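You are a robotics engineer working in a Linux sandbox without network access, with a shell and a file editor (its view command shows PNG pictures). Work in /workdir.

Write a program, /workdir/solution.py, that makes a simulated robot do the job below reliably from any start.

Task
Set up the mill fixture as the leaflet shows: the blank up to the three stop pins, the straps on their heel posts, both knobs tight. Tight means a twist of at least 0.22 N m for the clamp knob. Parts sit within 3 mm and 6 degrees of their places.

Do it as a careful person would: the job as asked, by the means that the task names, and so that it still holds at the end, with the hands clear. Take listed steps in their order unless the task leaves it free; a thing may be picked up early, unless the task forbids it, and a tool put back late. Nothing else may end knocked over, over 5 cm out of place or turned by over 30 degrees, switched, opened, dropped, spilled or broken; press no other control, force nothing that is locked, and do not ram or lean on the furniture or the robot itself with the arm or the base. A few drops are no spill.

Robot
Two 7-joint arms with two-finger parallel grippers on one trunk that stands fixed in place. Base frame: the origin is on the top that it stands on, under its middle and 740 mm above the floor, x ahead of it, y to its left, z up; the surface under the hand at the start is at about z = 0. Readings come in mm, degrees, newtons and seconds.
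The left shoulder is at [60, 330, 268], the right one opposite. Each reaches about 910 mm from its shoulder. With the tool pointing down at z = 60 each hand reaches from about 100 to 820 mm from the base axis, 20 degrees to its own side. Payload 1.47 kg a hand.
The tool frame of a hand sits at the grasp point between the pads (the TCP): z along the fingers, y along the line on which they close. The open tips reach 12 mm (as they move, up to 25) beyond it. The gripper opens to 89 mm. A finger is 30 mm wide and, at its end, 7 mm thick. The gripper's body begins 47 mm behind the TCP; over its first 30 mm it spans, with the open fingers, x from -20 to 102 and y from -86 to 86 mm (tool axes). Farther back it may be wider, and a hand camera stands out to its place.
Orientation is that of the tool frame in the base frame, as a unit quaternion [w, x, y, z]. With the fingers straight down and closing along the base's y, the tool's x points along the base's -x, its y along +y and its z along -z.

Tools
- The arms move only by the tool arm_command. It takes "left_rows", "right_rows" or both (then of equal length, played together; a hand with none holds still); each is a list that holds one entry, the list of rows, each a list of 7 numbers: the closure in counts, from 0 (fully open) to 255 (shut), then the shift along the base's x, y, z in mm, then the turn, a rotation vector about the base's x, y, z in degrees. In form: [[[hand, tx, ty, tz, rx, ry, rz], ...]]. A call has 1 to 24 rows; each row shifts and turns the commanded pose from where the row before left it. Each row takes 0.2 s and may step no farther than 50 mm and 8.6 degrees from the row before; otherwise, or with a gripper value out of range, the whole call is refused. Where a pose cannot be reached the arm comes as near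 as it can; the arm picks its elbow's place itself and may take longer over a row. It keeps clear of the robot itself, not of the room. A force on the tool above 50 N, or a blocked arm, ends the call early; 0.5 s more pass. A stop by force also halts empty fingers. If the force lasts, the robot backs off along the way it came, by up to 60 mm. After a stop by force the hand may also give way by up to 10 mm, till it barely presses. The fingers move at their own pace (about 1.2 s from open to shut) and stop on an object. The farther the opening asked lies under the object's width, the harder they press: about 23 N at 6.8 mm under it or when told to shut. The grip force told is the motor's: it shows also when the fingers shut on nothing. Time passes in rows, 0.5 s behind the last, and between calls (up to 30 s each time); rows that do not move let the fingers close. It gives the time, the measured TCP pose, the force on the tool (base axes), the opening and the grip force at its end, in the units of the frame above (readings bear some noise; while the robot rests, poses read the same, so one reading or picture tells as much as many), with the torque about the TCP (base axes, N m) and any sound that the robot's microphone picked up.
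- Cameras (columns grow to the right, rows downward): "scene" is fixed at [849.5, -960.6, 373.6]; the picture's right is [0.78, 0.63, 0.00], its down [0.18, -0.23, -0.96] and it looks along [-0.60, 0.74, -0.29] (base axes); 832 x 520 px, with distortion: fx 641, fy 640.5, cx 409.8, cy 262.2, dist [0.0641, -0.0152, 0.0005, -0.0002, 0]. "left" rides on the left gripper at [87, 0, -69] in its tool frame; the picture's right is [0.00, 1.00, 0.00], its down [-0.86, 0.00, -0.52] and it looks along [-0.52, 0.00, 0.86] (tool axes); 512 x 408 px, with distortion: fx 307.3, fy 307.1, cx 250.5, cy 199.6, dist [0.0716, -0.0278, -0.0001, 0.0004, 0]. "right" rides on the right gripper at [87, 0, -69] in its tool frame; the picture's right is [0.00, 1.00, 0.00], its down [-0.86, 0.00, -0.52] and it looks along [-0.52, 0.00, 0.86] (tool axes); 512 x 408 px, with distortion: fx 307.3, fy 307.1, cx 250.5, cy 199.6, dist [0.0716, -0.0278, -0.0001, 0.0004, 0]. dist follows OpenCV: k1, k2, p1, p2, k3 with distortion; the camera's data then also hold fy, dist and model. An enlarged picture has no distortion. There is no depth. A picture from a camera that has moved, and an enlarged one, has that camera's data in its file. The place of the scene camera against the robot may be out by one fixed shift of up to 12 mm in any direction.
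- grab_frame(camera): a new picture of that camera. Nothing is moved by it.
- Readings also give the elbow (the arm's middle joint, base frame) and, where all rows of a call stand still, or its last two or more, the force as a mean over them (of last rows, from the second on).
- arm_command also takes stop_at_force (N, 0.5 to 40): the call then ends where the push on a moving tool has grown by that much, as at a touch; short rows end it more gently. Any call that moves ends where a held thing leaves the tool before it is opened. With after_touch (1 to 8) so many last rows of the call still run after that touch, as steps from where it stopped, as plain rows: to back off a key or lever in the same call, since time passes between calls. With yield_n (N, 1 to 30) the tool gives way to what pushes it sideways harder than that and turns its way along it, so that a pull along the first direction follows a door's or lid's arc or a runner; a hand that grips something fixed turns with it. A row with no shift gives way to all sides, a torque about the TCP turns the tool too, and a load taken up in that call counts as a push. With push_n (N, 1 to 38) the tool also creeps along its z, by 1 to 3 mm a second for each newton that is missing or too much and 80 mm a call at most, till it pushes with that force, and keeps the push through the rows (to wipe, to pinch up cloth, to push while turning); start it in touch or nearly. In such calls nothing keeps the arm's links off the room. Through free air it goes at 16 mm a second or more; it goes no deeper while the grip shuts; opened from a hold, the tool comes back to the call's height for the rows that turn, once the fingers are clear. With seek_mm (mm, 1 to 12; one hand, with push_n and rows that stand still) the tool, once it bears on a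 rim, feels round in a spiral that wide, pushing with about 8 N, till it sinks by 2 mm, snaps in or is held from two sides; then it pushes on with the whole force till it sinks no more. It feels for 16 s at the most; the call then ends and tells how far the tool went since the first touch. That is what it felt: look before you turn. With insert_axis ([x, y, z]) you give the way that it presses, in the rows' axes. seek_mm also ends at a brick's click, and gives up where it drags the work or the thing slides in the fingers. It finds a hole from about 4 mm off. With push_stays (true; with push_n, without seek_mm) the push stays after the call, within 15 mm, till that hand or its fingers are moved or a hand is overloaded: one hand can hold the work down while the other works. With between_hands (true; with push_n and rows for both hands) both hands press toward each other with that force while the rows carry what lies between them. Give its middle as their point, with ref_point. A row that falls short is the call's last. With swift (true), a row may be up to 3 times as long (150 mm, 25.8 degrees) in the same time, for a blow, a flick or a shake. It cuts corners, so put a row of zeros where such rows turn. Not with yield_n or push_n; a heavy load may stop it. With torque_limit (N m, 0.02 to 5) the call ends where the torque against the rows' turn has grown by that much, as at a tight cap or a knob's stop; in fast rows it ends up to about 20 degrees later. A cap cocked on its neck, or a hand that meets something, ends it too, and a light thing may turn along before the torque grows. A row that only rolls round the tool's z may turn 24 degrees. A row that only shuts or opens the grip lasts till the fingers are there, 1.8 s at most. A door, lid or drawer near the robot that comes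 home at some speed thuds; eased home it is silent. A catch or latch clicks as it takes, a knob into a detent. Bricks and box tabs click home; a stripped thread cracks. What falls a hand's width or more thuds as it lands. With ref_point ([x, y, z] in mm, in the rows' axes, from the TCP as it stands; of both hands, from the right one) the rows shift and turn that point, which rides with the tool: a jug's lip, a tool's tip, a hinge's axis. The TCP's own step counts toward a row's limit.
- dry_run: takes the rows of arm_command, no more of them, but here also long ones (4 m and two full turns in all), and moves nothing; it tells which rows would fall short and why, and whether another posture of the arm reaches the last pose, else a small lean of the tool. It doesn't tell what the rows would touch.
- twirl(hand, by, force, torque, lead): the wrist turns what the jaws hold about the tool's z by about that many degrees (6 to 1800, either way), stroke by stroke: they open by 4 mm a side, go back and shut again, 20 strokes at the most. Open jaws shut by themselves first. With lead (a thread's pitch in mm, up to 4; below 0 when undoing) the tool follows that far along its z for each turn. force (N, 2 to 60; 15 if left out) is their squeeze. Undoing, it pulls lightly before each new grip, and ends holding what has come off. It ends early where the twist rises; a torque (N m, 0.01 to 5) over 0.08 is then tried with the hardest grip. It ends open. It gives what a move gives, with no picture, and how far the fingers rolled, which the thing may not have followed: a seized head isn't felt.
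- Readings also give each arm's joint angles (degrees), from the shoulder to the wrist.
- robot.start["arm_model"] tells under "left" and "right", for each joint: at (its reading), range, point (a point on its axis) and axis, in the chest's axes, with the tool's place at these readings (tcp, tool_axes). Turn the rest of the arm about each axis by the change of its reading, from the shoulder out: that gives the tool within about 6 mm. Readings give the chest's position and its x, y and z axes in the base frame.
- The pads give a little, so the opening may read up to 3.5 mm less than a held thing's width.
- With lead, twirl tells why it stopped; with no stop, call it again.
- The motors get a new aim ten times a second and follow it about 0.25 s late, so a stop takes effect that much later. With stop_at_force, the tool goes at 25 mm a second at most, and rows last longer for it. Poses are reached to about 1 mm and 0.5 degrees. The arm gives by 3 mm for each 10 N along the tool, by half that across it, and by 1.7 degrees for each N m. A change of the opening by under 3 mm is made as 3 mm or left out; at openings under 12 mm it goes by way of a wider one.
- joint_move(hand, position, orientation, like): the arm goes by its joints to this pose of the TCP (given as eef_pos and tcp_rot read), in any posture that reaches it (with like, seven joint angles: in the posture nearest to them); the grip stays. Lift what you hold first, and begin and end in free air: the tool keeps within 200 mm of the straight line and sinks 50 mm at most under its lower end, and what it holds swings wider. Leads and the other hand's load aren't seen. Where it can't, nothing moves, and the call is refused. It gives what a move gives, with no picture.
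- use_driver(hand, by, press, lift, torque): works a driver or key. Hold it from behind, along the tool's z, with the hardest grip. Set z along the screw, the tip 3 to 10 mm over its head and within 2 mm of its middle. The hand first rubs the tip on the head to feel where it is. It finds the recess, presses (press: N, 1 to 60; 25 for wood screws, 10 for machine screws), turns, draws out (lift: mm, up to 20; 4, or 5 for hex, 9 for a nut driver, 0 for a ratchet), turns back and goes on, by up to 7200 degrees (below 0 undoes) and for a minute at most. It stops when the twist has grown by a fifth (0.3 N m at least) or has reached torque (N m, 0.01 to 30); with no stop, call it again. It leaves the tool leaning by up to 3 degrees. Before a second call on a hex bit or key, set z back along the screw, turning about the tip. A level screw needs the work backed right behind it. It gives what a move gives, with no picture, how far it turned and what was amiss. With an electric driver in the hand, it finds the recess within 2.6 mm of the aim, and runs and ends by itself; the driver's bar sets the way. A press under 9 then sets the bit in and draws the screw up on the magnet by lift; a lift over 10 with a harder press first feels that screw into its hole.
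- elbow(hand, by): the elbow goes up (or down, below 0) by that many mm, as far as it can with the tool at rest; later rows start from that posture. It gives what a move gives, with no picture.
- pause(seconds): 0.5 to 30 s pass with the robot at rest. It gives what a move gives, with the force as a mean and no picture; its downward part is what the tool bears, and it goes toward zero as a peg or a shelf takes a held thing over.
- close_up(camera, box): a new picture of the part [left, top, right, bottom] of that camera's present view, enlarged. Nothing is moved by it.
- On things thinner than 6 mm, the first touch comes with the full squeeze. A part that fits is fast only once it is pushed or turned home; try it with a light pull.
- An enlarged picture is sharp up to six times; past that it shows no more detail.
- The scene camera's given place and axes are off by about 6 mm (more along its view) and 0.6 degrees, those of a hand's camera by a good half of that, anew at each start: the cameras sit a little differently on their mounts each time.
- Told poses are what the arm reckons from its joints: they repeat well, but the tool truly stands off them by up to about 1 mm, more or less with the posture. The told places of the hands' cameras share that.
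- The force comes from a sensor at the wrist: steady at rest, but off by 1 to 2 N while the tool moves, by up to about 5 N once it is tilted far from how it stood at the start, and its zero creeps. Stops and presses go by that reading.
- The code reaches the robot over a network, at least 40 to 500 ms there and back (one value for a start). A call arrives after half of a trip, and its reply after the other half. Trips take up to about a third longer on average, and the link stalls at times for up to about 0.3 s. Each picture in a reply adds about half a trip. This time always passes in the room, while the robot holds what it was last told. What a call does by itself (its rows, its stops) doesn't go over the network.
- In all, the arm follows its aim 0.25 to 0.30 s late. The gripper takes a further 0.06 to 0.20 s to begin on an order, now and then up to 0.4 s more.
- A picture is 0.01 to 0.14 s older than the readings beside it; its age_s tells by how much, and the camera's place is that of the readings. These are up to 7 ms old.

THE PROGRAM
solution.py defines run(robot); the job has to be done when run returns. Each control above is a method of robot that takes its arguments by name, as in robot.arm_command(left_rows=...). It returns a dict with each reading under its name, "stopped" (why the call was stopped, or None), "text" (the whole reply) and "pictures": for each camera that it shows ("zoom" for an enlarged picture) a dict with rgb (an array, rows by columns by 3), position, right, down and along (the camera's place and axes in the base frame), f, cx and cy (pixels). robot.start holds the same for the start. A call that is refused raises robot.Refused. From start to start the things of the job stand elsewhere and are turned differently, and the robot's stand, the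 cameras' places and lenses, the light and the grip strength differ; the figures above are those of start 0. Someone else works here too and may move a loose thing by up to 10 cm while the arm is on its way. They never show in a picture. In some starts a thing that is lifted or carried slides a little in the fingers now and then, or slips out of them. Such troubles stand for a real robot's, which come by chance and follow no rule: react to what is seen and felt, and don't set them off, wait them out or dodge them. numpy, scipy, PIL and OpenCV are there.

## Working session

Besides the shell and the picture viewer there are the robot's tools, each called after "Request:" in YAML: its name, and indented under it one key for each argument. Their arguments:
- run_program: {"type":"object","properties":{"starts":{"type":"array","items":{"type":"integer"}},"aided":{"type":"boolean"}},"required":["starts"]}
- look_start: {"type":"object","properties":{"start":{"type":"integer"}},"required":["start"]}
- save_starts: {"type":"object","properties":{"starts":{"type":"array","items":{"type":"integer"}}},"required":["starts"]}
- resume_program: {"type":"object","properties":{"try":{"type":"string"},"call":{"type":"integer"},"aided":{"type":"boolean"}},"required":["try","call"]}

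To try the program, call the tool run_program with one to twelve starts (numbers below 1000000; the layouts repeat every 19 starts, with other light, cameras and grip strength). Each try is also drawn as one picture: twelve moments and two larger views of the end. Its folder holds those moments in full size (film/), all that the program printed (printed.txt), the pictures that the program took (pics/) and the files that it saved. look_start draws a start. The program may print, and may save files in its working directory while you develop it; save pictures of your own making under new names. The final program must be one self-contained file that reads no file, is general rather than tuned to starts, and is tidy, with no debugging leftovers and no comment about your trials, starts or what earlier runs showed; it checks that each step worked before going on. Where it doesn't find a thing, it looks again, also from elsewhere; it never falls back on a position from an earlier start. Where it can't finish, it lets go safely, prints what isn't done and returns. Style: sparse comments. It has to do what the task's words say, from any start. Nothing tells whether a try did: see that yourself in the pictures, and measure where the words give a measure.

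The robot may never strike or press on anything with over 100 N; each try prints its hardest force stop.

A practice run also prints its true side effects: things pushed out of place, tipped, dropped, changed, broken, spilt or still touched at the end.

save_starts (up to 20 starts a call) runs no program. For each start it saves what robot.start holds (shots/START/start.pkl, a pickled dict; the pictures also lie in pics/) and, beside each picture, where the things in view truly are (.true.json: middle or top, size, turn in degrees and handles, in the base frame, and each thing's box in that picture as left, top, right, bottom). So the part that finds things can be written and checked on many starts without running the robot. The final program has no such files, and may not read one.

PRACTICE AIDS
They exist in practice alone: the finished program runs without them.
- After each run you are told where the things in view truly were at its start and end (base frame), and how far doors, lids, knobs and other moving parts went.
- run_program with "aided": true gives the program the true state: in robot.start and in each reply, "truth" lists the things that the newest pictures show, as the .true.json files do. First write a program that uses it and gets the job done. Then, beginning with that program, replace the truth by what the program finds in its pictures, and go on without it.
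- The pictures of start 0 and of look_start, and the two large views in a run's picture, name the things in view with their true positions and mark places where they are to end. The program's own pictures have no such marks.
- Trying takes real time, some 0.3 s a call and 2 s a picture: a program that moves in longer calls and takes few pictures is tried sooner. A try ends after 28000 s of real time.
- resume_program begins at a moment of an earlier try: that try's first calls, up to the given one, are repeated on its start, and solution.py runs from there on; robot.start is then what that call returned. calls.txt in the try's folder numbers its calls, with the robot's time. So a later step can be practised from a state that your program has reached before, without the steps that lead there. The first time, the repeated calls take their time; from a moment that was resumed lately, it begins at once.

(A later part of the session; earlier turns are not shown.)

```bash
cd /workdir; cat src/25_shapes.py src/30_view.py
```

```text
# ---------------------------------------------------------------- the things of the job

def circle(radius=0.0, x=0.0, y=0.0, lobes=0.0):
    """An outline: points and outward normals."""
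    angles = np.arange(0, 360, 4.0)
    normals = turn(Z, angles) @ X
    points = normals * (radius + lobes * np.cos(np.radians(5 * angles)))[:, None] + (x, y, 0)
    if lobes:
        normals = np.cross(np.roll(points, -1, 0) - np.roll(points, 1, 0), Z)
    return points, normals / norm(normals, keepdims=True)


def oblong(length, width, corner):
    ends = np.array([(1, 1, 0), (-1, 1, 0), (-1, -1, 0), (1, -1, 0)]) * (length / 2 - corner, width / 2 - corner, 0)
    points, normals = [], []
    for k in range(4):
        side = np.linspace(ends[k], ends[(k + 1) % 4], 40)[1:-1]
        normals.append(turn(Z, 90 * k + np.r_[0:91:15, np.full(38, 90)]) @ X)
        points.append(np.vstack([np.tile(ends[k], (7, 1)), side]) + corner * normals[-1])
    return np.vstack(points), np.vstack(normals)


class Shape:
    """Solids that fill a thing, and its skins: an outline each, with its growth and height at every edge."""

    def __init__(self, solids, skins):
        self.solids = solids
        self.skins = [(points + np.array(levels)[:, :1, None] * normals + np.array(levels)[:, 1:, None] * Z, normals)
                      for (points, normals), *levels in skins]
        self.points = np.vstack([rings.reshape(-1, 3) for rings, _ in self.skins])
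        self.middle = self.points[:, 2].max() / 2 * Z
        self.radius = norm(self.points - self.middle).max()

    def at(self, T):
        return [solid.at(T) for solid in self.solids]

    def edges(self, T, view, count, screens=()):
        """About that many points on the edges that the view shows, in its own frame, and their normals there."""
        eye = apply(inverse(T), view.eye)
        pieces = []
        for rings, normals in self.skins:
            pieces += [(ring, (np.roll(ring, -1, 0) - np.roll(ring, 1, 0)) / 2) for ring in rings]
            for lower, upper in zip(rings, rings[1:]):
                facing = np.sum(np.cross(np.cross(Z, normals), upper - lower) * (eye - lower), 1)
                for k in np.flatnonzero((facing > 0) != (np.roll(facing, 1) > 0)):
                    k -= abs(facing[k - 1]) < abs(facing[k])
                    if upper[k, 2] - lower[k, 2] > 2:
                        pieces.append((np.linspace(lower[k], upper[k], 30), np.tile((upper[k] - lower[k]) / 30, (30, 1))))
        points, steps = (np.vstack(column) for column in zip(*pieces))
        pixels = view.project(apply(T, points))
        along = view.project(apply(T, points + steps)) - pixels
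        seen = view.holds(pixels) & ~hidden(self.solids, points, eye, -0.12)
        points, along = points[seen], along[seen]
        length = np.cumsum(norm(along))
        keep = np.unique(np.searchsorted(length, (np.arange(count) + 0.5) / count * length[-1])) if len(length) else []
        points, along = points[keep], along[keep]
        seen = ~hidden([*view.fingers, *screens], apply(T, points), view.eye, -0.3)
        return points[seen], (along / norm(along, keepdims=True))[seen, ::-1] * (1, -1)


DECK = 20.0
PIN_HOLES = [(-47.3, 0.0), (-22.0, 27.3), (22.0, 27.3)]
POST_HOLES = [(-91.0, 0.0), (91.0, 0.0)]
STUDS = [(-64.0, 0.0), (64.0, 0.0)]
STUD_TOP = 66.0
POCKET = (36.0, -42.0)

PLATE = Shape([block(-120, 120, -60, 60, 0, DECK)] + [pillar(3.9, DECK, STUD_TOP, *at) for at in STUDS],
              [(oblong(240, 120, 3), (0, 0), (0, DECK))]
              + [(circle(r, *at), (0, DECK + 0.15)) for r, at in product((5.3, 8.15), PIN_HOLES)]
              + [(circle(r, *at), (0, DECK + 0.15)) for r, at in product((6.3, 10.1), POST_HOLES)]
              + [(circle(r, *POCKET), (0, DECK + 0.15)) for r in (13.45, 16)]
              + [(circle(6.9, *at), (0, DECK + 0.15)) for at in product((-106, 106), (-46, 46))]
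              + [(circle(0, *at), (3.9, DECK + 2), (3.9, STUD_TOP - 1.2), (2.7, STUD_TOP)) for at in STUDS])
PIN = Shape([pillar(3.9, 0, 13), pillar(7, 13, 30), pillar(6, 30, 31)],
            [(circle(), (2.7, 0), (3.9, 1.2), (3.9, 13), (7, 13), (7, 30), (6, 31))])
POST = Shape([pillar(4.9, 0, 13), pillar(9, 13, 37.4), pillar(3.5, 37.4, 44.8), pillar(2.3, 44.8, 46)],
             [(circle(), (3.7, 0), (4.9, 1.2), (4.9, 13), (9, 13), (9, 37.4), (3.5, 38), (3.5, 44.8), (2.3, 46))])
BLANK = Shape([block(-40, 40, -20, 20, 0, 25)], [(oblong(80, 40, 0.6), (0, 0), (0, 25))])
STRAP = Shape([Solid(pose(5 * Z), (36, 12, 5), 3)],
              [(oblong(72, 24, 3), (0, 0.3), (0, 10)), (circle(4.6, -2), (0, 10)), (circle(4.1, 25), (0, 10))])
KNOB = Shape([pillar(9, 0, 11), pillar(14, 11, 22)] + [pillar(5.5, 11, 22, *at) for at in circle(13.2)[0][::18, :2]],
             [(circle(), (9, 0.5), (9, 11)), (circle(16.4, lobes=2.33), (0, 11), (0, 22.1), (-1, 23)),
              (circle(4.35), (0, 23))])
PUCK = Shape([pillar(12, 0, 35), pillar(9, 35, 38)], [(circle(), (12, 1), (12, 35), (9, 38))])
RACK = Shape([block(-100, 100, -30, 30, 0, 22)], [(oblong(200, 60, 2), (0, 0), (0, 22))])
RACK_HOLES = [(x, 0.0) for x in range(-80, 81, 40)]
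SHEET = Shape([block(-210, 210, -151, 151, -8, 0)], [(oblong(420, 302, 0.1), (0, 0))])
LEAN = pose(1.5 * Z) @ spin(X, 60) @ pose(151 * Y)
EASEL = block(-210, 210, 110, 195, 0, 170)


def rests(shape, *ways):
    """The poses that a shape lies in on a level top: each way is a frame and the step of its yaws."""
    poses = []
    for frame, yaws in ways:
        middle, lowest = frame @ shape.middle, 0.0 if frame is UP else (shape.points @ frame[2]).min()
        poses += [spin(Z, yaw) @ pose((-middle[0], -middle[1], -lowest), frame) for yaw in yaws]
    return poses


UP, OVER, LYING, ON_EDGE = np.eye(3), turn(X, 180), turn(Y, 90), turn(X, 90)
ROUND = range(0, 360, 10)

# tint, spot: its colour against the wood's and the size of that patch; shank: how deep it stands in a hole;
# turns: the yaws that leave it alike; waist: the height that it is taken at; pinches: axis and width of each grip
Kind = namedtuple("Kind", "name count shape tint spot shank rests turns waist pinches")
ANY = range(0, 360, 15)
KINDS = [
    Kind("rack", 1, RACK, (-0.25, -0.25), 22, 0, rests(RACK, (UP, range(0, 180, 3))), [0], 0, []),
    Kind("knob", 2, KNOB, (-0.67, -0.95), 10, 0,
         rests(KNOB, (UP, range(0, 72, 8)), (OVER, range(0, 72, 8)), (turn(Y, -90), ROUND)),
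         range(0, 360, 72), 18, [(Y, 35.6)]),
    Kind("strap", 2, STRAP, (1.0, -0.36), 12, 0, rests(STRAP, (UP, range(0, 360, 5)), (ON_EDGE, range(0, 360, 5))),
         [0], 5, [(Y, 24), (Z, 10), (X, 72)]),
    Kind("puck", 1, PUCK, (0.33, 0.5), 8, 0, rests(PUCK, (UP, [0]), (LYING, ROUND)), ANY, 27, [(Y, 24)]),
    Kind("blank", 1, BLANK, (0.3, -0.04), 15, 0, rests(BLANK, (UP, range(0, 180, 4)), (ON_EDGE, range(0, 180, 4))),
         [0, 180], 12.5, [(Y, 40), (Z, 25), (X, 80)]),
    Kind("post", 2, POST, (-0.43, 0.19), 6, 13, rests(POST, (UP, [0]), (LYING, ROUND)), ANY, 27, [(Y, 18)]),
    Kind("pin", 3, PIN, (0.33, -0.05), 4.5, 13, rests(PIN, (UP, [0]), (OVER, [0]), (LYING, ROUND)), ANY, 24, [(Y, 14)])]
KIND = {kind.name: kind for kind in KINDS}

# T: the part's pose on the plate; start: where it is let go, against that; entry: how far above there it may touch
Seat = namedtuple("Seat", "name kind T entry start", defaults=[pose()])
SEATS = [Seat(f"stop pin {n}", KIND["pin"], flat(*at, z=DECK - 13), 13) for n, at in enumerate(PIN_HOLES, 1)]
SEATS += [Seat("blank", KIND["blank"], flat(-0.3, 0.3, z=DECK), 0, flat(4, -13))]
SEATS += [Seat(f"heel post {n}", KIND["post"], flat(*at, z=DECK - 13), 13) for n, at in enumerate(POST_HOLES, 1)]
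SEATS += [Seat(f"strap {n}", KIND["strap"], flat(u, 0, yaw, DECK + 25), 21) for n, u, yaw in ((1, -66, 180), (2, 66, 0))]
SEATS += [Seat(f"knob {n}", KIND["knob"], flat(*at, z=DECK + 35), 3, pose(8 * Z)) for n, at in enumerate(STUDS[::-1], 1)]
SEATS += [Seat("height puck", KIND["puck"], flat(*POCKET, z=DECK - 8), 8)]


class Part:
    def __init__(self, kind, T):
        self.kind, self.T, self.seat = kind, T, None

    @property
    def middle(self):
        return apply(self.T, self.kind.shape.middle)

    @property
    def solids(self):
        return self.kind.shape.at(self.T)


# ---------------------------------------------------------------- pictures

FAINT = 0.012


class View:
    """An enlarged picture of a hand camera, with the camera's pose and the fingers that hide part of it."""

    def __init__(self, picture, lens_error, width):
        self.rgb = np.asarray(picture["rgb"], np.float32)
        self.f, self.centre = picture["f"], np.array([picture["cx"], picture["cy"]])
        self.size = np.array(self.rgb.shape[1::-1])
        self.told = pose(picture["position"], np.array([picture[k] for k in ("right", "down", "along")]).T)
        self.tool = self.told @ inverse(LENS)
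        self.fingers = [s.at(self.tool) for s in finger_solids(width)]
        self.T = self.told @ twist(lens_error)
        self.eye = self.T[:3, 3]
        smooth = cv2.GaussianBlur(np.log(self.rgb + 20), (0, 0), 0.9)
        slopes = np.array([cv2.Scharr(smooth, -1, *order, scale=1 / 32) for order in ((1, 0), (0, 1))])
        soft = np.array([cv2.GaussianBlur(slope, (0, 0), 3) for slope in slopes])
        ramp = (slopes * soft).sum((0, 3)) / ((slopes ** 2).sum((0, 3)) + 1e-9)
        self.slopes = slopes * np.clip(2 - 2 * ramp, 0, 1)[..., None]

    def pixels(self, local):
        return self.centre + self.f * local[..., :2] / np.maximum(local[..., 2:], 1.0)

    def project(self, points):
        return self.pixels((np.asarray(points, float) - self.eye) @ self.T[:3, :3])

    def ground(self, pixels, z):
        """Where the pixels' rays meet the level z."""
        rays = np.c_[(np.reshape(pixels, (-1, 2)) - self.centre) / self.f, np.ones(np.size(pixels) // 2)]
        rays = rays @ self.T[:3, :3].T
        return self.eye + rays * (z - self.eye[2]) / np.minimum(rays[:, 2:], -1e-3)

    def holds(self, pixels, border=2):
        return ((pixels > border) & (pixels < self.size - 1 - border)).all(-1)

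    def scale(self, point):
        """Pixels per mm at a point."""
        return self.f / max(np.dot(point - self.eye, self.T[:3, 2]), 1.0)

    def lines(self, blur):
        """Direction (as a doubled angle) and sureness of the sharp edges, spread over about that many pixels."""
        across, down = self.slopes
        field = np.dstack([(across ** 2 - down ** 2).mean(2), 2 * (across * down).mean(2)])
        field /= (across ** 2 + down ** 2).mean(2)[..., None] + FAINT ** 2
        return (cv2.GaussianBlur(field, (0, 0), blur) - cv2.GaussianBlur(field, (0, 0), 2 * blur + 4)) * np.hypot(1.3, 0.6 * blur)

    def crossings(self, pixels, normals, reach):
        """Offset and sureness of the edges met within reach along each normal."""
        offsets = np.arange(-reach - 1, reach + 1.1, 0.75)
        across, down = (sample(slope, pixels[:, None] + offsets[:, None] * normals[:, None]) for slope in self.slopes)
        rise = norm(across * normals[:, :1, None] + down * normals[:, 1:, None]) / np.sqrt(3)
        steep = (across ** 2 + down ** 2).mean(2)
        before, here, after = rise[:, :-2], rise[:, 1:-1], rise[:, 2:]
        peak = (here > before) & (here >= after)
        shift = peak * 0.375 * (after - before) / np.maximum(2 * here - before - after, 1e-9)
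        return offsets[1:-1] + shift, peak * (here ** 2 / (steep[:, 1:-1] + FAINT ** 2)) ** 2


def sample(image, pixels):
    """The image's values at pixel places of any shape."""
    places = np.asarray(pixels, np.float32).reshape(-1, 2)
    rows = len(places) // 1024 + 1
    values = cv2.remap(image, np.resize(places, (rows, 1024, 2)), None, cv2.INTER_LINEAR)
    return values.reshape(-1, *image.shape[2:])[:len(places)].reshape(*np.shape(pixels)[:-1], *image.shape[2:])


def match(view, shape, poses, shifts, blur, screens=(), count=90):
    """Tries each pose with each shift; gives score and pose of the likely ones, the best first."""
    field = view.lines(max(blur * view.scale(poses[0][:3, 3]), 0.6)).astype(np.float32)
    moves = (shifts @ view.T[:3, :3]).astype(np.float32)
    found = []
    for T in poses:
        points, normals = shape.edges(T, view, count, screens)
        if len(points) > count / 4:
            local = apply(inverse(view.T) @ T, points).astype(np.float32) + moves[:, None]
            doubled = np.c_[normals[:, 0] ** 2 - normals[:, 1] ** 2, 2 * normals.prod(1)]
            scores = sample(field, view.pixels(local)).reshape(len(moves), -1) @ doubled.ravel()
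            for _ in range(3):
                best = shifts[scores.argmax()]
                found.append((scores.max() / np.sqrt(count * len(points)), pose(best) @ T))
                scores[norm(shifts - best) < 3 * blur] = 0
    return sorted(found, key=lambda entry: -entry[0])


def align(views, shape, place, freedom, reach, screens=(), count=200):
    """Fits the numbers x, each about as free as told, so that place(x, view) lies on the edges in the views.

    Gives x and the share of the shape's edges that were found."""
    freedom = np.array(freedom, float)
    x = np.zeros(len(freedom))
    for spread in (reach, reach / 3, 0):
        rows = []
        for view in views:
            T = place(x, view)
            points, normals = shape.edges(T, view, count, screens)
            pixels = view.project(apply(T, points))
            moved = [view.project(apply(place(x + step, view), points)) - pixels for step in np.diag(freedom / 100)]
            wide = max(spread * view.scale(apply(T, shape.middle)), 1.6)
            rows.append((100 * np.einsum("kni,ni->nk", moved, normals), *view.crossings(pixels, normals, 2 * wide), wide))
        if sum(len(row[0]) for row in rows) < count / 6:
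            return x, 0.0
        step = np.zeros(len(x))
        for narrow in np.geomspace(1, 0.4, 8):
            A, b = np.eye(len(x)), -x / np.maximum(freedom, 1e-9)
            for slope, offsets, sure, wide in rows:
                weights = sure * np.exp(-0.5 * ((offsets - (slope @ step)[:, None]) / (wide * narrow)) ** 2)
                weights /= (weights.sum(1, keepdims=True) + 0.15) * (wide * narrow) ** 2
                A += slope.T @ (slope * weights.sum(1, keepdims=True))
                b += slope.T @ (weights * offsets).sum(1)
            step = np.linalg.solve(A, b)
        x += step * freedom
    hits = [(sure * np.exp(-0.5 * ((offsets - (slope @ step)[:, None]) / 1.3) ** 4)).max(1)
            for slope, offsets, sure, _ in rows]
    return x, np.concatenate(hits).mean()


def settle(views, shape, T, freedom=(5, 5, 0, 0, 0, 5), reach=2.0, screens=(), axes=np.eye(3)):
    """The pose near T that fits the views, free to shift along and turn about the axes, and how well it fits."""
    pivot = pose(apply(T, shape.middle), axes)
    rest = inverse(pivot) @ T
    x, quality = align(views, shape, lambda x, view: pivot @ twist(x) @ rest, freedom, reach, screens)
    return pivot @ twist(x) @ rest, quality


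def locate(view, shape, poses, shifts, freedom, screens=(), axes=np.eye(3)):
    """The best fit among the poses and shifts in a close view, and its quality."""
    fits = [settle([view], shape, T, freedom, 1.2, screens, axes) for _, T in match(view, shape, poses, shifts, 0.5, screens)[:6]]
    return max(fits, key=lambda fit: fit[1], default=(poses[0], 0.0))
```

```bash
cd /workdir; cat src/35_finding.py src/40_arm.py
```

```text
def find_plate(view):
    """The plate's pose from a wide picture, or None."""
    cells = lattice(np.arange(-100, 900, 8), np.arange(-700, 700, 8), [DECK]).reshape(125, 175, 3)
    pixels = view.project(cells)
    seen = view.holds(pixels) & ~hidden(view.fingers, cells, view.eye, 4)
    light = sample(view.rgb.max(2), pixels)
    dark = ndimage.uniform_filter((seen & (light < 0.55 * np.median(light[seen]))).astype(float), 13)
    for _ in range(4):
        at = cells[np.unravel_index(dark.argmax(), dark.shape)]
        dark[norm(cells - at) < 130] = 0
        found = match(view, PLATE, [flat(*at[:2], yaw) for yaw in range(0, 360, 4)], disc(80, 4), 2.5, count=120)
        if found and found[0][0] > 0.45:
            T, quality = settle([view], PLATE, found[0][1], (5, 5, 3, 0.3, 0.3, 5), 4)
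            if quality > 0.7:
                return flat(*T[:2, 3], heading(T))
    return None


def find_leaflet(view, plate):
    """The pose of the leaflet's lower edge, behind the plate, or None."""
    poses = [plate @ flat(0, 180, yaw) @ LEAN for yaw in range(-24, 25, 2)]
    found = match(view, SHEET, poses, disc(230, 5), 4, count=120)
    if found and found[0][0] > 0.3:
        T, quality = settle([view], SHEET, found[0][1], (10, 10, 3, 0.3, 0.3, 2), 8)
        if quality > 0.8:
            T = T @ inverse(LEAN)
            return flat(*T[:2, 3], heading(T))
    return None


def freedom(kind, T):
    """How a part that rests at T may be out: along the top, and in yaw unless that makes no difference."""
    return 3, 3, 0, 0, 0, 0 if len(kind.turns) > 12 and abs(T[2, 2]) > 0.9 else 4


def chroma(rgb):
    red, green, blue = np.moveaxis(np.log(rgb + 4), -1, 0)
    return np.stack([blue - red, 2 * green - red - blue], -1)


def likeness(tints, tint):
    """About 1 where the colours stand off the wood's as that tint does, and 0 for wood and other colours."""
    along, aside = tints @ tint / np.dot(tint, tint), tints @ (tint[1], -tint[0]) / np.dot(tint, tint)
    return np.clip(np.minimum(along, np.maximum(2.8 - along, 0)) - np.maximum(np.abs(aside) - 0.25, 0), 0, 1)


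def tints(view, known):
    """The colours of every second pixel against the wood's, nil for known things; and the wood's own."""
    ground = view.ground(lattice(*[np.arange(0, side, 2) for side in view.size[::-1]])[:, ::-1], 0)
    mask = hidden(known, ground, view.eye, 3) | hidden(view.fingers, ground, view.eye, 1.5)
    colours = chroma(cv2.GaussianBlur(view.rgb, (0, 0), 1.2)[::2, ::2])
    mask = mask.reshape(colours.shape[:2])
    wood = np.median(colours if mask.all() else colours[~mask], 0).reshape(-1, 2)[0]
    return (colours - wood) * ~mask[..., None], wood


def spots(view, kind, colours):
    """The points at which patches of a kind's colour and size lie, the plainest first."""
    alike = likeness(colours, kind.tint)
    size = kind.spot * view.f / view.eye[2] / 2
    patch = ndimage.gaussian_filter(alike, size) - ndimage.gaussian_filter(alike, 3 * size)
    peaks = np.argwhere((patch == ndimage.maximum_filter(patch, int(4 * size) + 1)) & (patch > 0.12))
    return list(view.ground(2.0 * peaks[np.argsort(-patch[tuple(peaks.T)]), ::-1], kind.shape.middle[2]))


def coloured(view, kind, T, wood):
    """Whether a fair share of the part at T has its kind's colour."""
    inside = kind.shape.middle + np.multiply.outer((0.5, 0.8), kind.shape.points[::7] - kind.shape.middle)
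    pixels = view.project(apply(T, inside.reshape(-1, 3)))
    colours = chroma(sample(cv2.GaussianBlur(view.rgb, (0, 0), 2.5), pixels)) - wood
    return np.percentile(likeness(colours, kind.tint) * view.holds(pixels), 88) > 0.45


# ---------------------------------------------------------------- moving and looking

PARK = np.array([0.0, -50, 0, 120, 0, 110, 0])


class Arm:
    """One arm with its gripper and camera. Poses are those that its camera reckons with."""

    def __init__(self, robot, side):
        self.robot, self.side = robot, side
        self.chain = Chain(robot.start["arm_model"][side], np.array(robot.start["chest position"], float))
        self.outward = np.sign(self.chain.shoulder[1] * self.chain.axes[0, 2])
        self.lens_error = np.zeros(6)
        self.offset = np.zeros(3)
        self.wood = np.zeros(2)
        self.opening = OPEN
        self.read(robot.start)
        self.aim = self.told

    def read(self, reply):
        self.reply = reply
        value = {key[len(self.side) + 1:]: v for key, v in reply.items() if key.startswith(self.side + "_")}
        self.told = pose(value["eef_pos"], Rotation.from_quat(np.roll(value["tcp_rot"], -1)).as_matrix())
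        self.joints = np.array(value["joint angles"], float)
        self.width = value["gripper_width"]
        self.force = np.array(value.get("mean force", value["wrist_force"]), float)
        self.moment = np.array(value["moment"], float)

    @property
    def tool(self):
        return pose(self.offset) @ self.told

    def effort(self, q):
        return np.abs(q - self.joints) @ (1, 1, 1, 1, 0.7, 0.7, 0.2)

    def rest(self, seconds=0.5):
        self.read(self.robot.pause(seconds=seconds))

    def travel(self, goal, solids, load=()):
        """Goes by the joints round the solids; tells whether it got there."""
        if np.abs(goal - self.joints).max() < 1:
            return True
        balls = np.vstack([hand_balls(self.width), *load])
        path = self.chain.route(self.joints, goal, balls, solids)
        if path is None:
            return False
        return all(self.swing(q) for start, end in zip([self.joints] + path, path)
                   for q in np.linspace(start, end, int(np.abs(end - start)[:6].max() // 50) + 2)[1:])

    def swing(self, q, splits=2):
        """One move by the joints; where that is refused, it goes by halves, and at last straight."""
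        T = self.chain.forward(q)[0][0]
        try:
            self.read(self.robot.joint_move(
                hand=self.side, position=T[:3, 3].tolist(), like=q.tolist(),
                orientation=np.roll(Rotation.from_matrix(T[:3, :3]).as_quat(), 1).tolist()))
        except self.robot.Refused:
            if splits:
                return self.swing((self.joints + q) / 2, splits - 1) and self.swing(q, splits - 1)
            return self.can_move(T) and self.move(T)
        self.aim = self.told if self.reply["stopped"] else T
        return not self.reply["stopped"]

    def rows(self, goal, step=40.0, still=0):
        shift = goal[:3, 3] - self.offset - self.aim[:3, 3]
        swing = rotvec(goal[:3, :3] @ self.aim[:3, :3].T)
        count = int(max(np.ceil(norm(shift) / step), np.ceil(norm(swing) / 8.4), 1))
        closure = float(np.clip((OPEN - self.opening) / 0.3495, 0, 255))
        return [[closure, *(shift / count).tolist(), *(swing / count).tolist()]] * count + [[closure] + [0.0] * 6] * still

    def can_move(self, goal):
        reply = self.robot.dry_run(**{self.side + "_rows": [self.rows(goal)[:24]]})
        return "fall short" not in reply["text"]

    def move(self, goal, step=40.0, still=0, **options):
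        """Goes straight to the goal; tells whether nothing stopped it."""
        rows = self.rows(goal, step, still)
        self.aim = pose(-self.offset) @ goal
        for k in range(0, len(rows), 24):
            self.read(self.robot.arm_command(**{self.side + "_rows": [rows[k:k + 24]]}, **options))
            if self.reply["stopped"] or "out of reach" in self.reply["text"]:
                self.aim = self.told
                return False
        return True

    def shift(self, vector, **options):
        return self.move(pose(self.offset + vector) @ self.aim, **options)

    def roll(self, degrees, centre, rise=0.0):
        """Turns the tool about the plumb line through a point, clockwise from above."""
        pieces = int(abs(degrees) // (168 if norm(centre[:2] - self.tool[:2, 3]) < 1 else 42)) + 1
        step = pose(centre + rise / pieces * Z) @ spin(Z, -degrees / pieces) @ pose(-centre)
        return all(self.move(step @ pose(self.offset) @ self.aim) for _ in range(pieces))

    def twirl(self, degrees, lead, torque):
        """Tells whether the twist rose to that torque."""
        self.read(self.robot.twirl(hand=self.side, by=degrees, lead=lead, torque=torque))
        self.aim, self.opening = self.told, self.width
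        return "rose to the torque" in (self.reply["stopped"] or "")

    def hone(self, goal):
        """Goes straight to the goal and takes out what the motors leave over."""
        if not self.move(goal, still=2):
            return False
        for _ in range(3):
            miss, swing = goal[:3, 3] - self.tool[:3, 3], goal[:3, :3] @ self.told[:3, :3].T
            if norm(miss) > 0.2 or norm(rotvec(swing)) > 0.3:
                self.move(pose(self.aim[:3, 3] + self.offset + miss, swing @ self.aim[:3, :3]), still=2)
        return norm(goal[:3, 3] - self.tool[:3, 3]) < 1.5

    def grip(self, opening):
        self.opening = float(np.clip(opening, 0, OPEN))
        self.shift(np.zeros(3))

    def look(self, points=None, box=(0, 0, 512, 408)):
        """An enlarged picture of the points, or of a box of the camera's view."""
        if points is not None:
            local = apply(inverse(self.tool @ LENS @ twist(self.lens_error)), points)
            ray = local[:, :2] / np.maximum(local[:, 2:], 20)
            pixels = 307.2 * ray * (1 + 0.06 * np.minimum(norm(ray, keepdims=True), 1) ** 2) + (250.5, 199.6)
            half = np.array([256, 204]) * np.clip((np.ptp(pixels, axis=0) / (512, 408)).max(), 1 / 6, 1)
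            middle = np.clip((pixels.min(0) + pixels.max(0)) / 2, half, (512, 408) - half)
            box = np.r_[middle - half, middle + half]
        reply = self.robot.close_up(camera=self.side, box=[int(round(edge)) for edge in box])
        view = View(reply["pictures"]["zoom"], self.lens_error, self.width)
        self.offset = view.tool[:3, 3] - self.told[:3, 3]
        return view
```

```bash
cd /workdir; cat src/50_bench.py src/60_planning.py
```

```text
# ---------------------------------------------------------------- the bench

CLUTTER = 80.0


class Bench:
    """What is known of the bench, and the ways to learn more."""

    def __init__(self, robot):
        self.arms = [Arm(robot, side) for side in ("left", "right")]
        self.plate = self.leaflet = self.last_seen = None
        self.parts = []

    def other(self, arm):
        return self.arms[arm is self.arms[0]]

    def furniture(self):
        if self.leaflet is None:
            return TRUNK + [block(250, 2000, -2000, 2000, 0, 290)]
        wall = max(440, apply(inverse(self.plate) @ self.leaflet, 195 * Y)[1])
        return (TRUNK + PLATE.at(self.plate) + SHEET.at(self.leaflet @ LEAN)
                + [EASEL.at(self.leaflet), block(-2000, 2000, wall, 2000, 0, 2000).at(self.plate)])

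    def things(self, but=None):
        return [solid for part in self.parts if part is not but for solid in part.solids]

    def fixed(self, arm):
        return self.furniture() + self.other(arm).chain.column

    def postures(self, arm, goals, balls, solids, margin):
        """The goals that the arm reaches with room to spare: their indices, its postures and the room."""
        index, q = arm.chain.postures(np.asarray(goals))
        room = arm.chain.clearance(q, balls, solids) if len(q) else np.zeros(0)
        return index[room > margin], q[room > margin], room[room > margin]

    def travel(self, arm, goal, load=()):
        """Takes the arm to a posture, over all that may lie on the bench and round the other arm."""
        other = self.other(arm)
        solids = self.furniture() + [TABLE.at(pose(CLUTTER * Z))]
        way = np.linspace(arm.joints, goal, 8)
        balls = hand_balls(OPEN)

        def room(q):
            return arm.chain.clearance(way[2:], balls, other.chain.solids(q)).min()

        if room(other.joints) < 110:
            parks = PARK + np.outer(np.arange(-30, 121, 30), np.eye(7)[0]) * other.outward
            parks = parks[other.chain.clearance(parks, balls, solids) > 15]
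            for park in sorted(parks, key=room, reverse=True)[:3]:
                if room(park) < room(other.joints) + 15 or other.travel(park, solids + arm.chain.solids(arm.joints)):
                    break
        return arm.travel(goal, solids + other.chain.solids(other.joints), load)

    def watch_from(self, arm, goals):
        """Takes the camera to one of the tool poses."""
        _, q, _ = self.postures(arm, goals, hand_balls(OPEN), self.fixed(arm) + [TABLE], 25)
        if any(self.travel(arm, goal) for goal in sorted(q, key=arm.effort)[:3]):
            arm.rest()
            return True
        return False

    def get_bearings(self):
        for arm in self.arms:
            arm.shift(max(420 - arm.tool[2, 3], 0) * Z)
        for arm in self.arms + self.arms[:1]:
            arm.travel(PARK, self.furniture() + [TABLE] + self.other(arm).chain.solids(self.other(arm).joints))
        views = []
        for x, y in ((290, 60), (290, -60), (340, 230), (340, -230), (440, 60), (150, 170), (150, -170)):
            arm = self.arms[y < 0]
            if self.watch_from(arm, [pose((x, y, 450), tool_frame(180, 31))]):
                views.append(arm.look())
                self.plate = find_plate(views[-1]) if self.plate is None else self.plate
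            for view in views[::-1] if self.plate is not None else ():
                self.leaflet = find_leaflet(view, self.plate)
                if self.leaflet is not None:
                    return
        raise Trouble("the fixture plate and its leaflet were not found")

    def calibrate(self, arm):
        """Finds how the camera sits on the hand, from pictures of the plate from several sides."""
        tilts, yaws = lattice((0, 28), range(0, 360, 20)).T
        aims = [pose(self.plate[:3, 3] + 20 * Z - frame @ apply(LENS, 290 * Z), frame)
                for frame in map(tool_frame, yaws, tilts)]
        index, q, _ = self.postures(arm, aims, hand_balls(OPEN), self.fixed(arm) + [TABLE], 30)
        tilts, yaws = tilts[index], yaws[index]
        spread = 1e3 - np.array([arm.effort(goal) for goal in q]) - 5 * tilts
        views = []
        while len(views) < 10 and spread.max(initial=0) > 0:
            k = spread.argmax()
            spread = np.minimum(spread, np.hypot((yaws - yaws[k] + 180) % 360 - 180, 4 * (tilts - tilts[k])) - 25)
            if self.travel(arm, q[k]):
                arm.rest()
                views += [arm.look(apply(self.plate, lattice((0, u), (-62, 62), [DECK]))) for u in (-122, 122)]

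        def place(x, view):
            return view.T @ inverse(view.told @ twist(x[:6])) @ self.plate @ twist(x[6:])

        x, quality = align(views, PLATE, place, (4, 4, 4, 0.5, 0.5, 0.5, 5, 5, 0.1, 0, 0, 1), 6, self.things())
        if len(views) < 6 or quality < 0.6:
            raise Trouble(f"the {arm.side} camera could not be set by the plate")
        arm.lens_error, self.plate = x[:6], self.plate @ twist(x[6:])

    def screens(self, view, point, radius, but=None):
        """The solids that may hide something near the point."""
        sight = np.linspace(point, view.eye, 25)
        return [solid for solid in self.things(but) + self.furniture() if solid.distance(sight).min() < radius + 10]

    def tops(self, kind):
        """What a part may lie on: the solid, and the places of the holes that it may stand in."""
        tops = [(PLATE.solids[0].at(self.plate), apply(self.plate, np.insert(PIN_HOLES + POST_HOLES, 2, DECK, 1)))]
        tops += [(part.solids[0], apply(part.T, np.insert(RACK_HOLES, 2, 22, 1)))
                 for part in self.parts if part.kind.shape is RACK]
        return [] if kind.shape is RACK else tops

    def credit(self, view, kind, T, quality, but=None):
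        """A fit's quality, less where little of the part shows, and nil where no part can rest so."""
        shape, tops = kind.shape, self.tops(kind)
        middle, points = apply(T, shape.middle), apply(T, shape.points)
        under = max([holes[0, 2] for top, holes in tops if top.distance(middle * (1, 1, 0) + Z) < 0], default=0)
        sunk = kind.shank * any(norm(holes[:, :2] - middle[:2]).min() < 4 for _, holes in tops)
        depth = under - points[:, 2].min()
        solids = self.things(but) + self.fixed(self.arms[0]) + self.arms[0].chain.column
        if min(abs(depth), abs(depth - sunk)) > 4 or nearest(solids, middle) < 1:
            return 0.0
        shown = len(shape.edges(T, view, 100, self.screens(view, middle, shape.radius, but))[0]) / 100
        return quality * min(1, shown * view.holds(view.project(points)).mean() / 0.7)

    def identify(self, view, kind, point, reach, but=None):
        """The pose of a part of that kind that the view shows within reach of the point, and how well it fits."""
        pixel, shape = view.project(point), kind.shape
        screens = self.screens(view, point, reach + shape.radius, but)
        levels = [(0.0, kind.rests)]
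        for top, holes in self.tops(kind):
            level = holes[0, 2]
            if top.distance(view.ground(pixel, level + 10)[0] - 10 * Z) < reach:
                levels += [(level, kind.rests)] + [(level - kind.shank, kind.rests[:1])] * bool(kind.shank)
        poses = [pose((*view.ground(pixel, level + apply(rest, shape.middle)[2])[0, :2], level)) @ rest
                 for level, ways in levels for rest in ways]
        step = max(reach / 12, 1.0)
        fits = [settle([view], shape, T, freedom(kind, T), 1.5 * step, screens)
                for score, T in match(view, shape, poses, disc(reach, step), 0.6 * step, screens)[:8] if score > 0.1]
        return max([(T, self.credit(view, kind, T, quality, but)) for T, quality in fits],
                   key=lambda fit: fit[1], default=(None, 0.0))

    def refit(self, view, part, reach=9):
        """Takes a part's pose from a close view; tells whether it still lies within reach of where it was."""
        kind, free = part.kind, freedom(part.kind, part.T)
        screens = self.screens(view, part.middle, reach + kind.shape.radius, part)
        poses = [pose(part.middle) @ spin(Z, yaw) @ pose(-part.middle) @ part.T for yaw in range(-2 * free[5], 2 * free[5] + 1, 2)]
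        T, quality = locate(view, kind.shape, poses, disc(reach, 0.75), free, screens)
        log('   locate', quality)
        if quality > 0.45:
            part.T = T
        return quality > 0.45

    def refit_plate(self, view):
        T, quality = settle([view], PLATE, self.plate, (2, 2, 0.7, 0, 0, 0.7), 3, self.things())
        if quality < 0.5:
            raise Trouble("the plate is not where it was")
        for part in self.parts:
            if part.seat:
                part.T = T @ inverse(self.plate) @ part.T
        self.plate = T

    def forget(self, part):
        self.parts.remove(part)
        self.last_seen = part.middle

    def missing(self, kind):
        return kind.count - sum(part.kind is kind for part in self.parts)

    def inspect(self, arm, kind, point, reach):
        """Looks closely at a place for a part of that kind, and notes it if it is there."""
        view = arm.look(around(point, kind.shape.radius + reach))
        T, quality = self.identify(view, kind, point, reach)
        if quality > 0.55 and coloured(view, kind, T, arm.wood):
            self.parts.append(Part(kind, T))

    def scan(self, arm, kinds):
        """Looks for the missing parts in all that the camera now sees."""
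        view = arm.look()
        T, quality = settle([view], SHEET, self.leaflet @ LEAN, (4, 4, 0, 0, 0, 1), 6)
        if quality > 0.85 and view.holds(view.project(apply(self.leaflet, lattice((-210, 210), [0], [0])))).all():
            self.leaflet = T @ inverse(LEAN)
        robot = [solid for each in self.arms for solid in each.chain.solids(each.joints)[:-1]]
        for kind in filter(self.missing, kinds):
            colours, arm.wood = tints(view, self.furniture() + self.things() + robot)
            points = spots(view, kind, colours)
            for top, holes in self.tops(kind)[1:] if kind.shank else ():
                light = sample(view.rgb.max(2), view.project(holes))
                points[1:1] = list(holes[light > 1.5 * light.min()] + 5 * Z)
            points = [point for point in points if norm(point - view.eye) < 1.45 * view.eye[2]
                      and view.holds(view.project(point), 8)]
            for point in points[:kind.count + 3]:
                if self.missing(kind) and nearest(self.things(), point) > 1:
                    self.inspect(arm, kind, point, 8 + 0.6 * kind.shape.radius)

    def survey(self, kinds, cells, height):
        """Looks over the cells, from as many places as it takes to find the parts."""
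        corners = cells[:, None] + np.array([(20, 20, 0), (-20, -20, 0), (20, -20, 30), (-20, 20, 30)])
        screens = self.furniture() + [solid for arm in self.arms for solid in arm.chain.column]
        eyes = np.unique((cells[:, :2] / 130).round(), axis=0) * 130
        frames = [tool_frame(yaw, 28) for yaw in range(0, 360, 90)]
        goals = np.array([pose(np.r_[eye, height] - frame @ LENS[:3, 3], frame) for eye in eyes for frame in frames])
        fingers = finger_solids(OPEN)
        lookouts = []
        for arm in self.arms:
            for k, q, _ in zip(*self.postures(arm, goals, hand_balls(OPEN), self.fixed(arm) + [TABLE], 35)):
                eye = apply(goals[k], LENS[:3, 3])
                local = apply(inverse(goals[k] @ LENS), corners)
                seen = (np.abs(local[..., :2]) < local[..., 2:] * (0.72, 0.57)).all((1, 2))
                seen &= norm(cells - eye) < 1.3 * height
                seen[seen] = ~(hidden(screens, corners[seen], eye).any(1) | hidden(
                    fingers, apply(inverse(goals[k]), corners[seen]), LENS[:3, 3], 2).any(1))
                lookouts.append((arm, q, seen))
        worth = np.exp(-norm(cells - np.median(cells, 0)) / 300)
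        while lookouts and any(self.missing(kind) for kind in kinds):
            gains = [worth[seen].sum() / (1 + arm.effort(q) / 400) for arm, q, seen in lookouts]
            arm, q, seen = lookouts.pop(np.argmax(gains))
            if max(gains) < 0.05:
                break
            if self.travel(arm, q):
                arm.rest()
                self.scan(arm, kinds)
                worth[seen] *= 0.002

    def search(self, kinds, near=None):
        """Finds the missing parts: first near a place, then all over the bench, at last from lower down."""
        cells = apply(self.plate, lattice(np.arange(-700, 701, 40), np.arange(-420, 301, 40), [0]))
        cells = cells[np.min([norm(cells - arm.chain.shoulder) for arm in self.arms], 0) < 900]
        rounds = [(cells, 430), (cells, 330)]
        if near is not None:
            rounds.insert(0, (cells[norm(cells[:, :2] - near[:2]) < 220], 330))
        for where, height in rounds:
            if any(self.missing(kind) for kind in kinds):
                self.survey(kinds, where, height)


# ---------------------------------------------------------------- planning a transfer

GAP = 9.0
HOVER = CLUTTER + 24

Grasp = namedtuple("Grasp", "cost hold width")
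Stance = namedtuple("Stance", "cost index tool posture")
Plan = namedtuple("Plan", "cost arm part grasp pick goals floor")


def lowest(kind, T):
    return apply(T, kind.shape.points)[:, 2].min()


def hand_bottom(tool, width):
    balls = hand_balls(width)
    return (apply(tool, balls[:, :3])[:, 2] - balls[:, 3]).min()


def upright(T):
    return abs(T[2, 2]) > 0.9


def alike(kind, T):
    """The poses in which a part stands just as at T."""
    return np.array([T @ spin(Z, yaw) for yaw in (kind.turns if upright(T) else [0])])


def grasps(kind, T, goal, floor):
    """Ways to take a part at T such that it can be set down as the goal stands, the fingertips above the floor."""
    waist, shift = apply(T, kind.waist * Z), goal @ inverse(T)
    sinks = kind.shank and goal[2, 3] < floor - 5 and not upright(T)
    aside, bite = lattice(np.arange(-13, 14), np.arange(0.5, 10.1, 0.5)).T
    sides = (0,) if upright(T) and upright(goal) and 180 in kind.turns else (0, 180)
    found = []
    for (axis, width), side, tilt, early in product(kind.pinches, sides, (0, 15, -15, 30, -30, 45, -45, 60),
                                                    (0, 7) if sinks else (0,)):
        across = T[:3, :3] @ axis
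        frame = tool_frame(np.degrees(np.arctan2(-across[0], across[1])) + side, tilt)
        lean = np.degrees(np.arccos(np.clip(-shift[2, :3] @ frame[:, 2], -1, 1)))
        if abs(across[2]) > 0.2 or abs(goal[2, :3] @ axis) > 0.1 or lean > 62:
            continue
        tips = waist + np.add.outer((-15, 15), aside)[..., None] * frame[:, 0] + bite[:, None] * frame[:, 2]
        fits = (tips[..., 2] > lowest(kind, T) + 1.5) & (apply(shift, tips)[..., 2] > floor + 2.4 - early)
        depth = fits.all(0) * (np.minimum(bite, 15 - np.abs(aside)) - 0.02 * np.abs(aside))
        k = depth.argmax()
        if depth[k] > 2:
            tool = pose(waist + frame @ (aside[k], 0, bite[k] - fingertip(width)), frame)
            cost = 0.4 * abs(tilt) + 0.5 * lean + 8 * max(7 - depth[k], 0) + early + 40 * (width > 60)
            found.append(Grasp(cost, inverse(tool) @ T, width))
    return sorted(found, key=lambda grasp: grasp.cost)


def releases(goals, grasp, floor):
    """The tool poses that set a part down at the goals, a little short where the fingertips need it."""
    tools = goals @ inverse(grasp.hold)
    tips = apply(tools[0], lattice((-15, 15), [0], [fingertip(grasp.width)]))
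    return raised(tools, max(floor + 2 - tips[:, 2].min(), 0))


def stances(bench, arm, tools, width, part, T):
    """The ways to bring the hand straight down to one of the tool poses at the part's pose T, the best first."""
    balls = np.vstack([hand_balls(width), hand_balls(min(width + GAP, OPEN))])
    points = np.einsum("nij,kj->nki", tools[:, :3, :3], balls[:, :3]) + tools[:, None, :3, 3]
    fixed = bench.fixed(arm) + [TABLE]
    solids = [solid for solid in fixed + bench.things(part) if solid.distance(tools[0, :3, 3]) < 260]
    gaps = np.array([(nearest(solids, points + rise * Z) - balls[:, 3]).min(1) for rise in (0, 6, 18, 36, 65)])
    free = np.flatnonzero((gaps[0] > 0.6) & (gaps[1:].min(0) > 1.5))
    if not len(free):
        return []
    rise = max(HOVER - min(lowest(part.kind, T), hand_bottom(tools[0], width)), 50)
    balls = hand_balls(width + GAP)
    index, high, room = bench.postures(arm, raised(tools[free], rise), balls, fixed, 6)
    index = free[index]
    if not len(index):
        return []
    low, reached = arm.chain.solve(tools[index], high)
    room = np.minimum(room, arm.chain.clearance(low, balls[balls[:, 3] > 20], fixed))
    outline = apply(raised(T, 12), part.kind.shape.points[::11])
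    unseen = np.array([hidden(solids, outline, apply(raised(tool, 12), LENS[:3, 3])).mean() for tool in tools[index]])
    cost = (4 * np.maximum(7 - gaps[1:, index].min(0), 0) + 0.6 * np.maximum(30 - room, 0) + 40 * unseen
            + 0.4 * np.maximum(62 - high[:, 3], 0) + 0.15 * np.maximum(np.abs(high[:, 4]) - 50, 0)
            + 0.02 * np.abs(high[:, 6]))
    return [Stance(cost[k], index[k], tools[index[k]], high[k]) for k in np.argsort(cost) if reached[k] and room[k] > 3]


def plan_transfer(bench, part, T, goals, floor):
    """The best way for one arm to take the part from T to one of the goals, or None."""
    kind, best = part.kind, None
    for grasp in grasps(kind, T, goals[0], floor):
        if best and grasp.cost > best.cost:
            break
        tools = releases(goals, grasp, floor)
        if kind.shape is KNOB and floor and tools[0, 2, 2] > -0.999:
            continue
        for arm in bench.arms:
            if max(norm(at[:2, 3] - arm.chain.shoulder[:2]) for at in (T, goals[0])) > 920:
                continue
            picks = stances(bench, arm, alike(kind, T) @ inverse(grasp.hold), grasp.width, part, T)
            places = picks and stances(bench, arm, tools, grasp.width, part, goals[0])
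            if places and (not best or grasp.cost + picks[0].cost + places[0].cost < best.cost):
                best = Plan(grasp.cost + picks[0].cost + places[0].cost, arm, part, grasp, picks[0], goals, floor)
    return best


def free_spots(bench, part):
    """Places on the bench with room for a part and the fingers, those handy for both arms first."""
    spots = apply(bench.plate, lattice(np.arange(-350, 351, 25), np.arange(-200, 151, 25), [10]))
    room = nearest(bench.fixed(bench.arms[0]) + bench.arms[0].chain.column + bench.things(part), spots)
    stretch = np.max([np.abs(norm(spots - arm.chain.shoulder * (1, 1, 0)) - 420) for arm in bench.arms], 0)
    worth = np.where(room > part.kind.shape.radius + 25, np.minimum(room, 110) * 3 - stretch, -np.inf)
    while worth.max() > -np.inf:
        spot = spots[worth.argmax()]
        worth[norm(spots - spot) < 80] = -np.inf
        yield spot[:2]


def plan_detour(bench, part, goals):
    """A transfer to a free spot, in a pose from which the part can go on to the goals; or None."""
    kind = part.kind
    now = pose(frame=part.T[:3, :3])
    ways = [now] + [spin(Z, 0)] * int(now[2, 2] < 0.9) + [spin(Y, 90) @ spin(Z, 180 * k) for k in (0, 1) if now[2, 2] < -0.9]
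    for spot, way in product(list(free_spots(bench, part))[:8], ways):
        way = pose(-apply(way, kind.shape.middle) * (1, 1, 0) - lowest(kind, way) * Z) @ way
        for yaw in [0] if upright(way) and len(kind.turns) > 4 else range(0, 360, 45):
            stage = flat(*spot, yaw) @ way
            if apart(stage, part.T) > 20 or norm(rotvec(stage[:3, :3] @ now[:3, :3].T)) > 20:
                if goals is None or plan_transfer(bench, part, stage, goals, DECK):
                    plan = plan_transfer(bench, part, part.T, alike(kind, stage), 0)
                    if plan:
                        return plan
    return None
```

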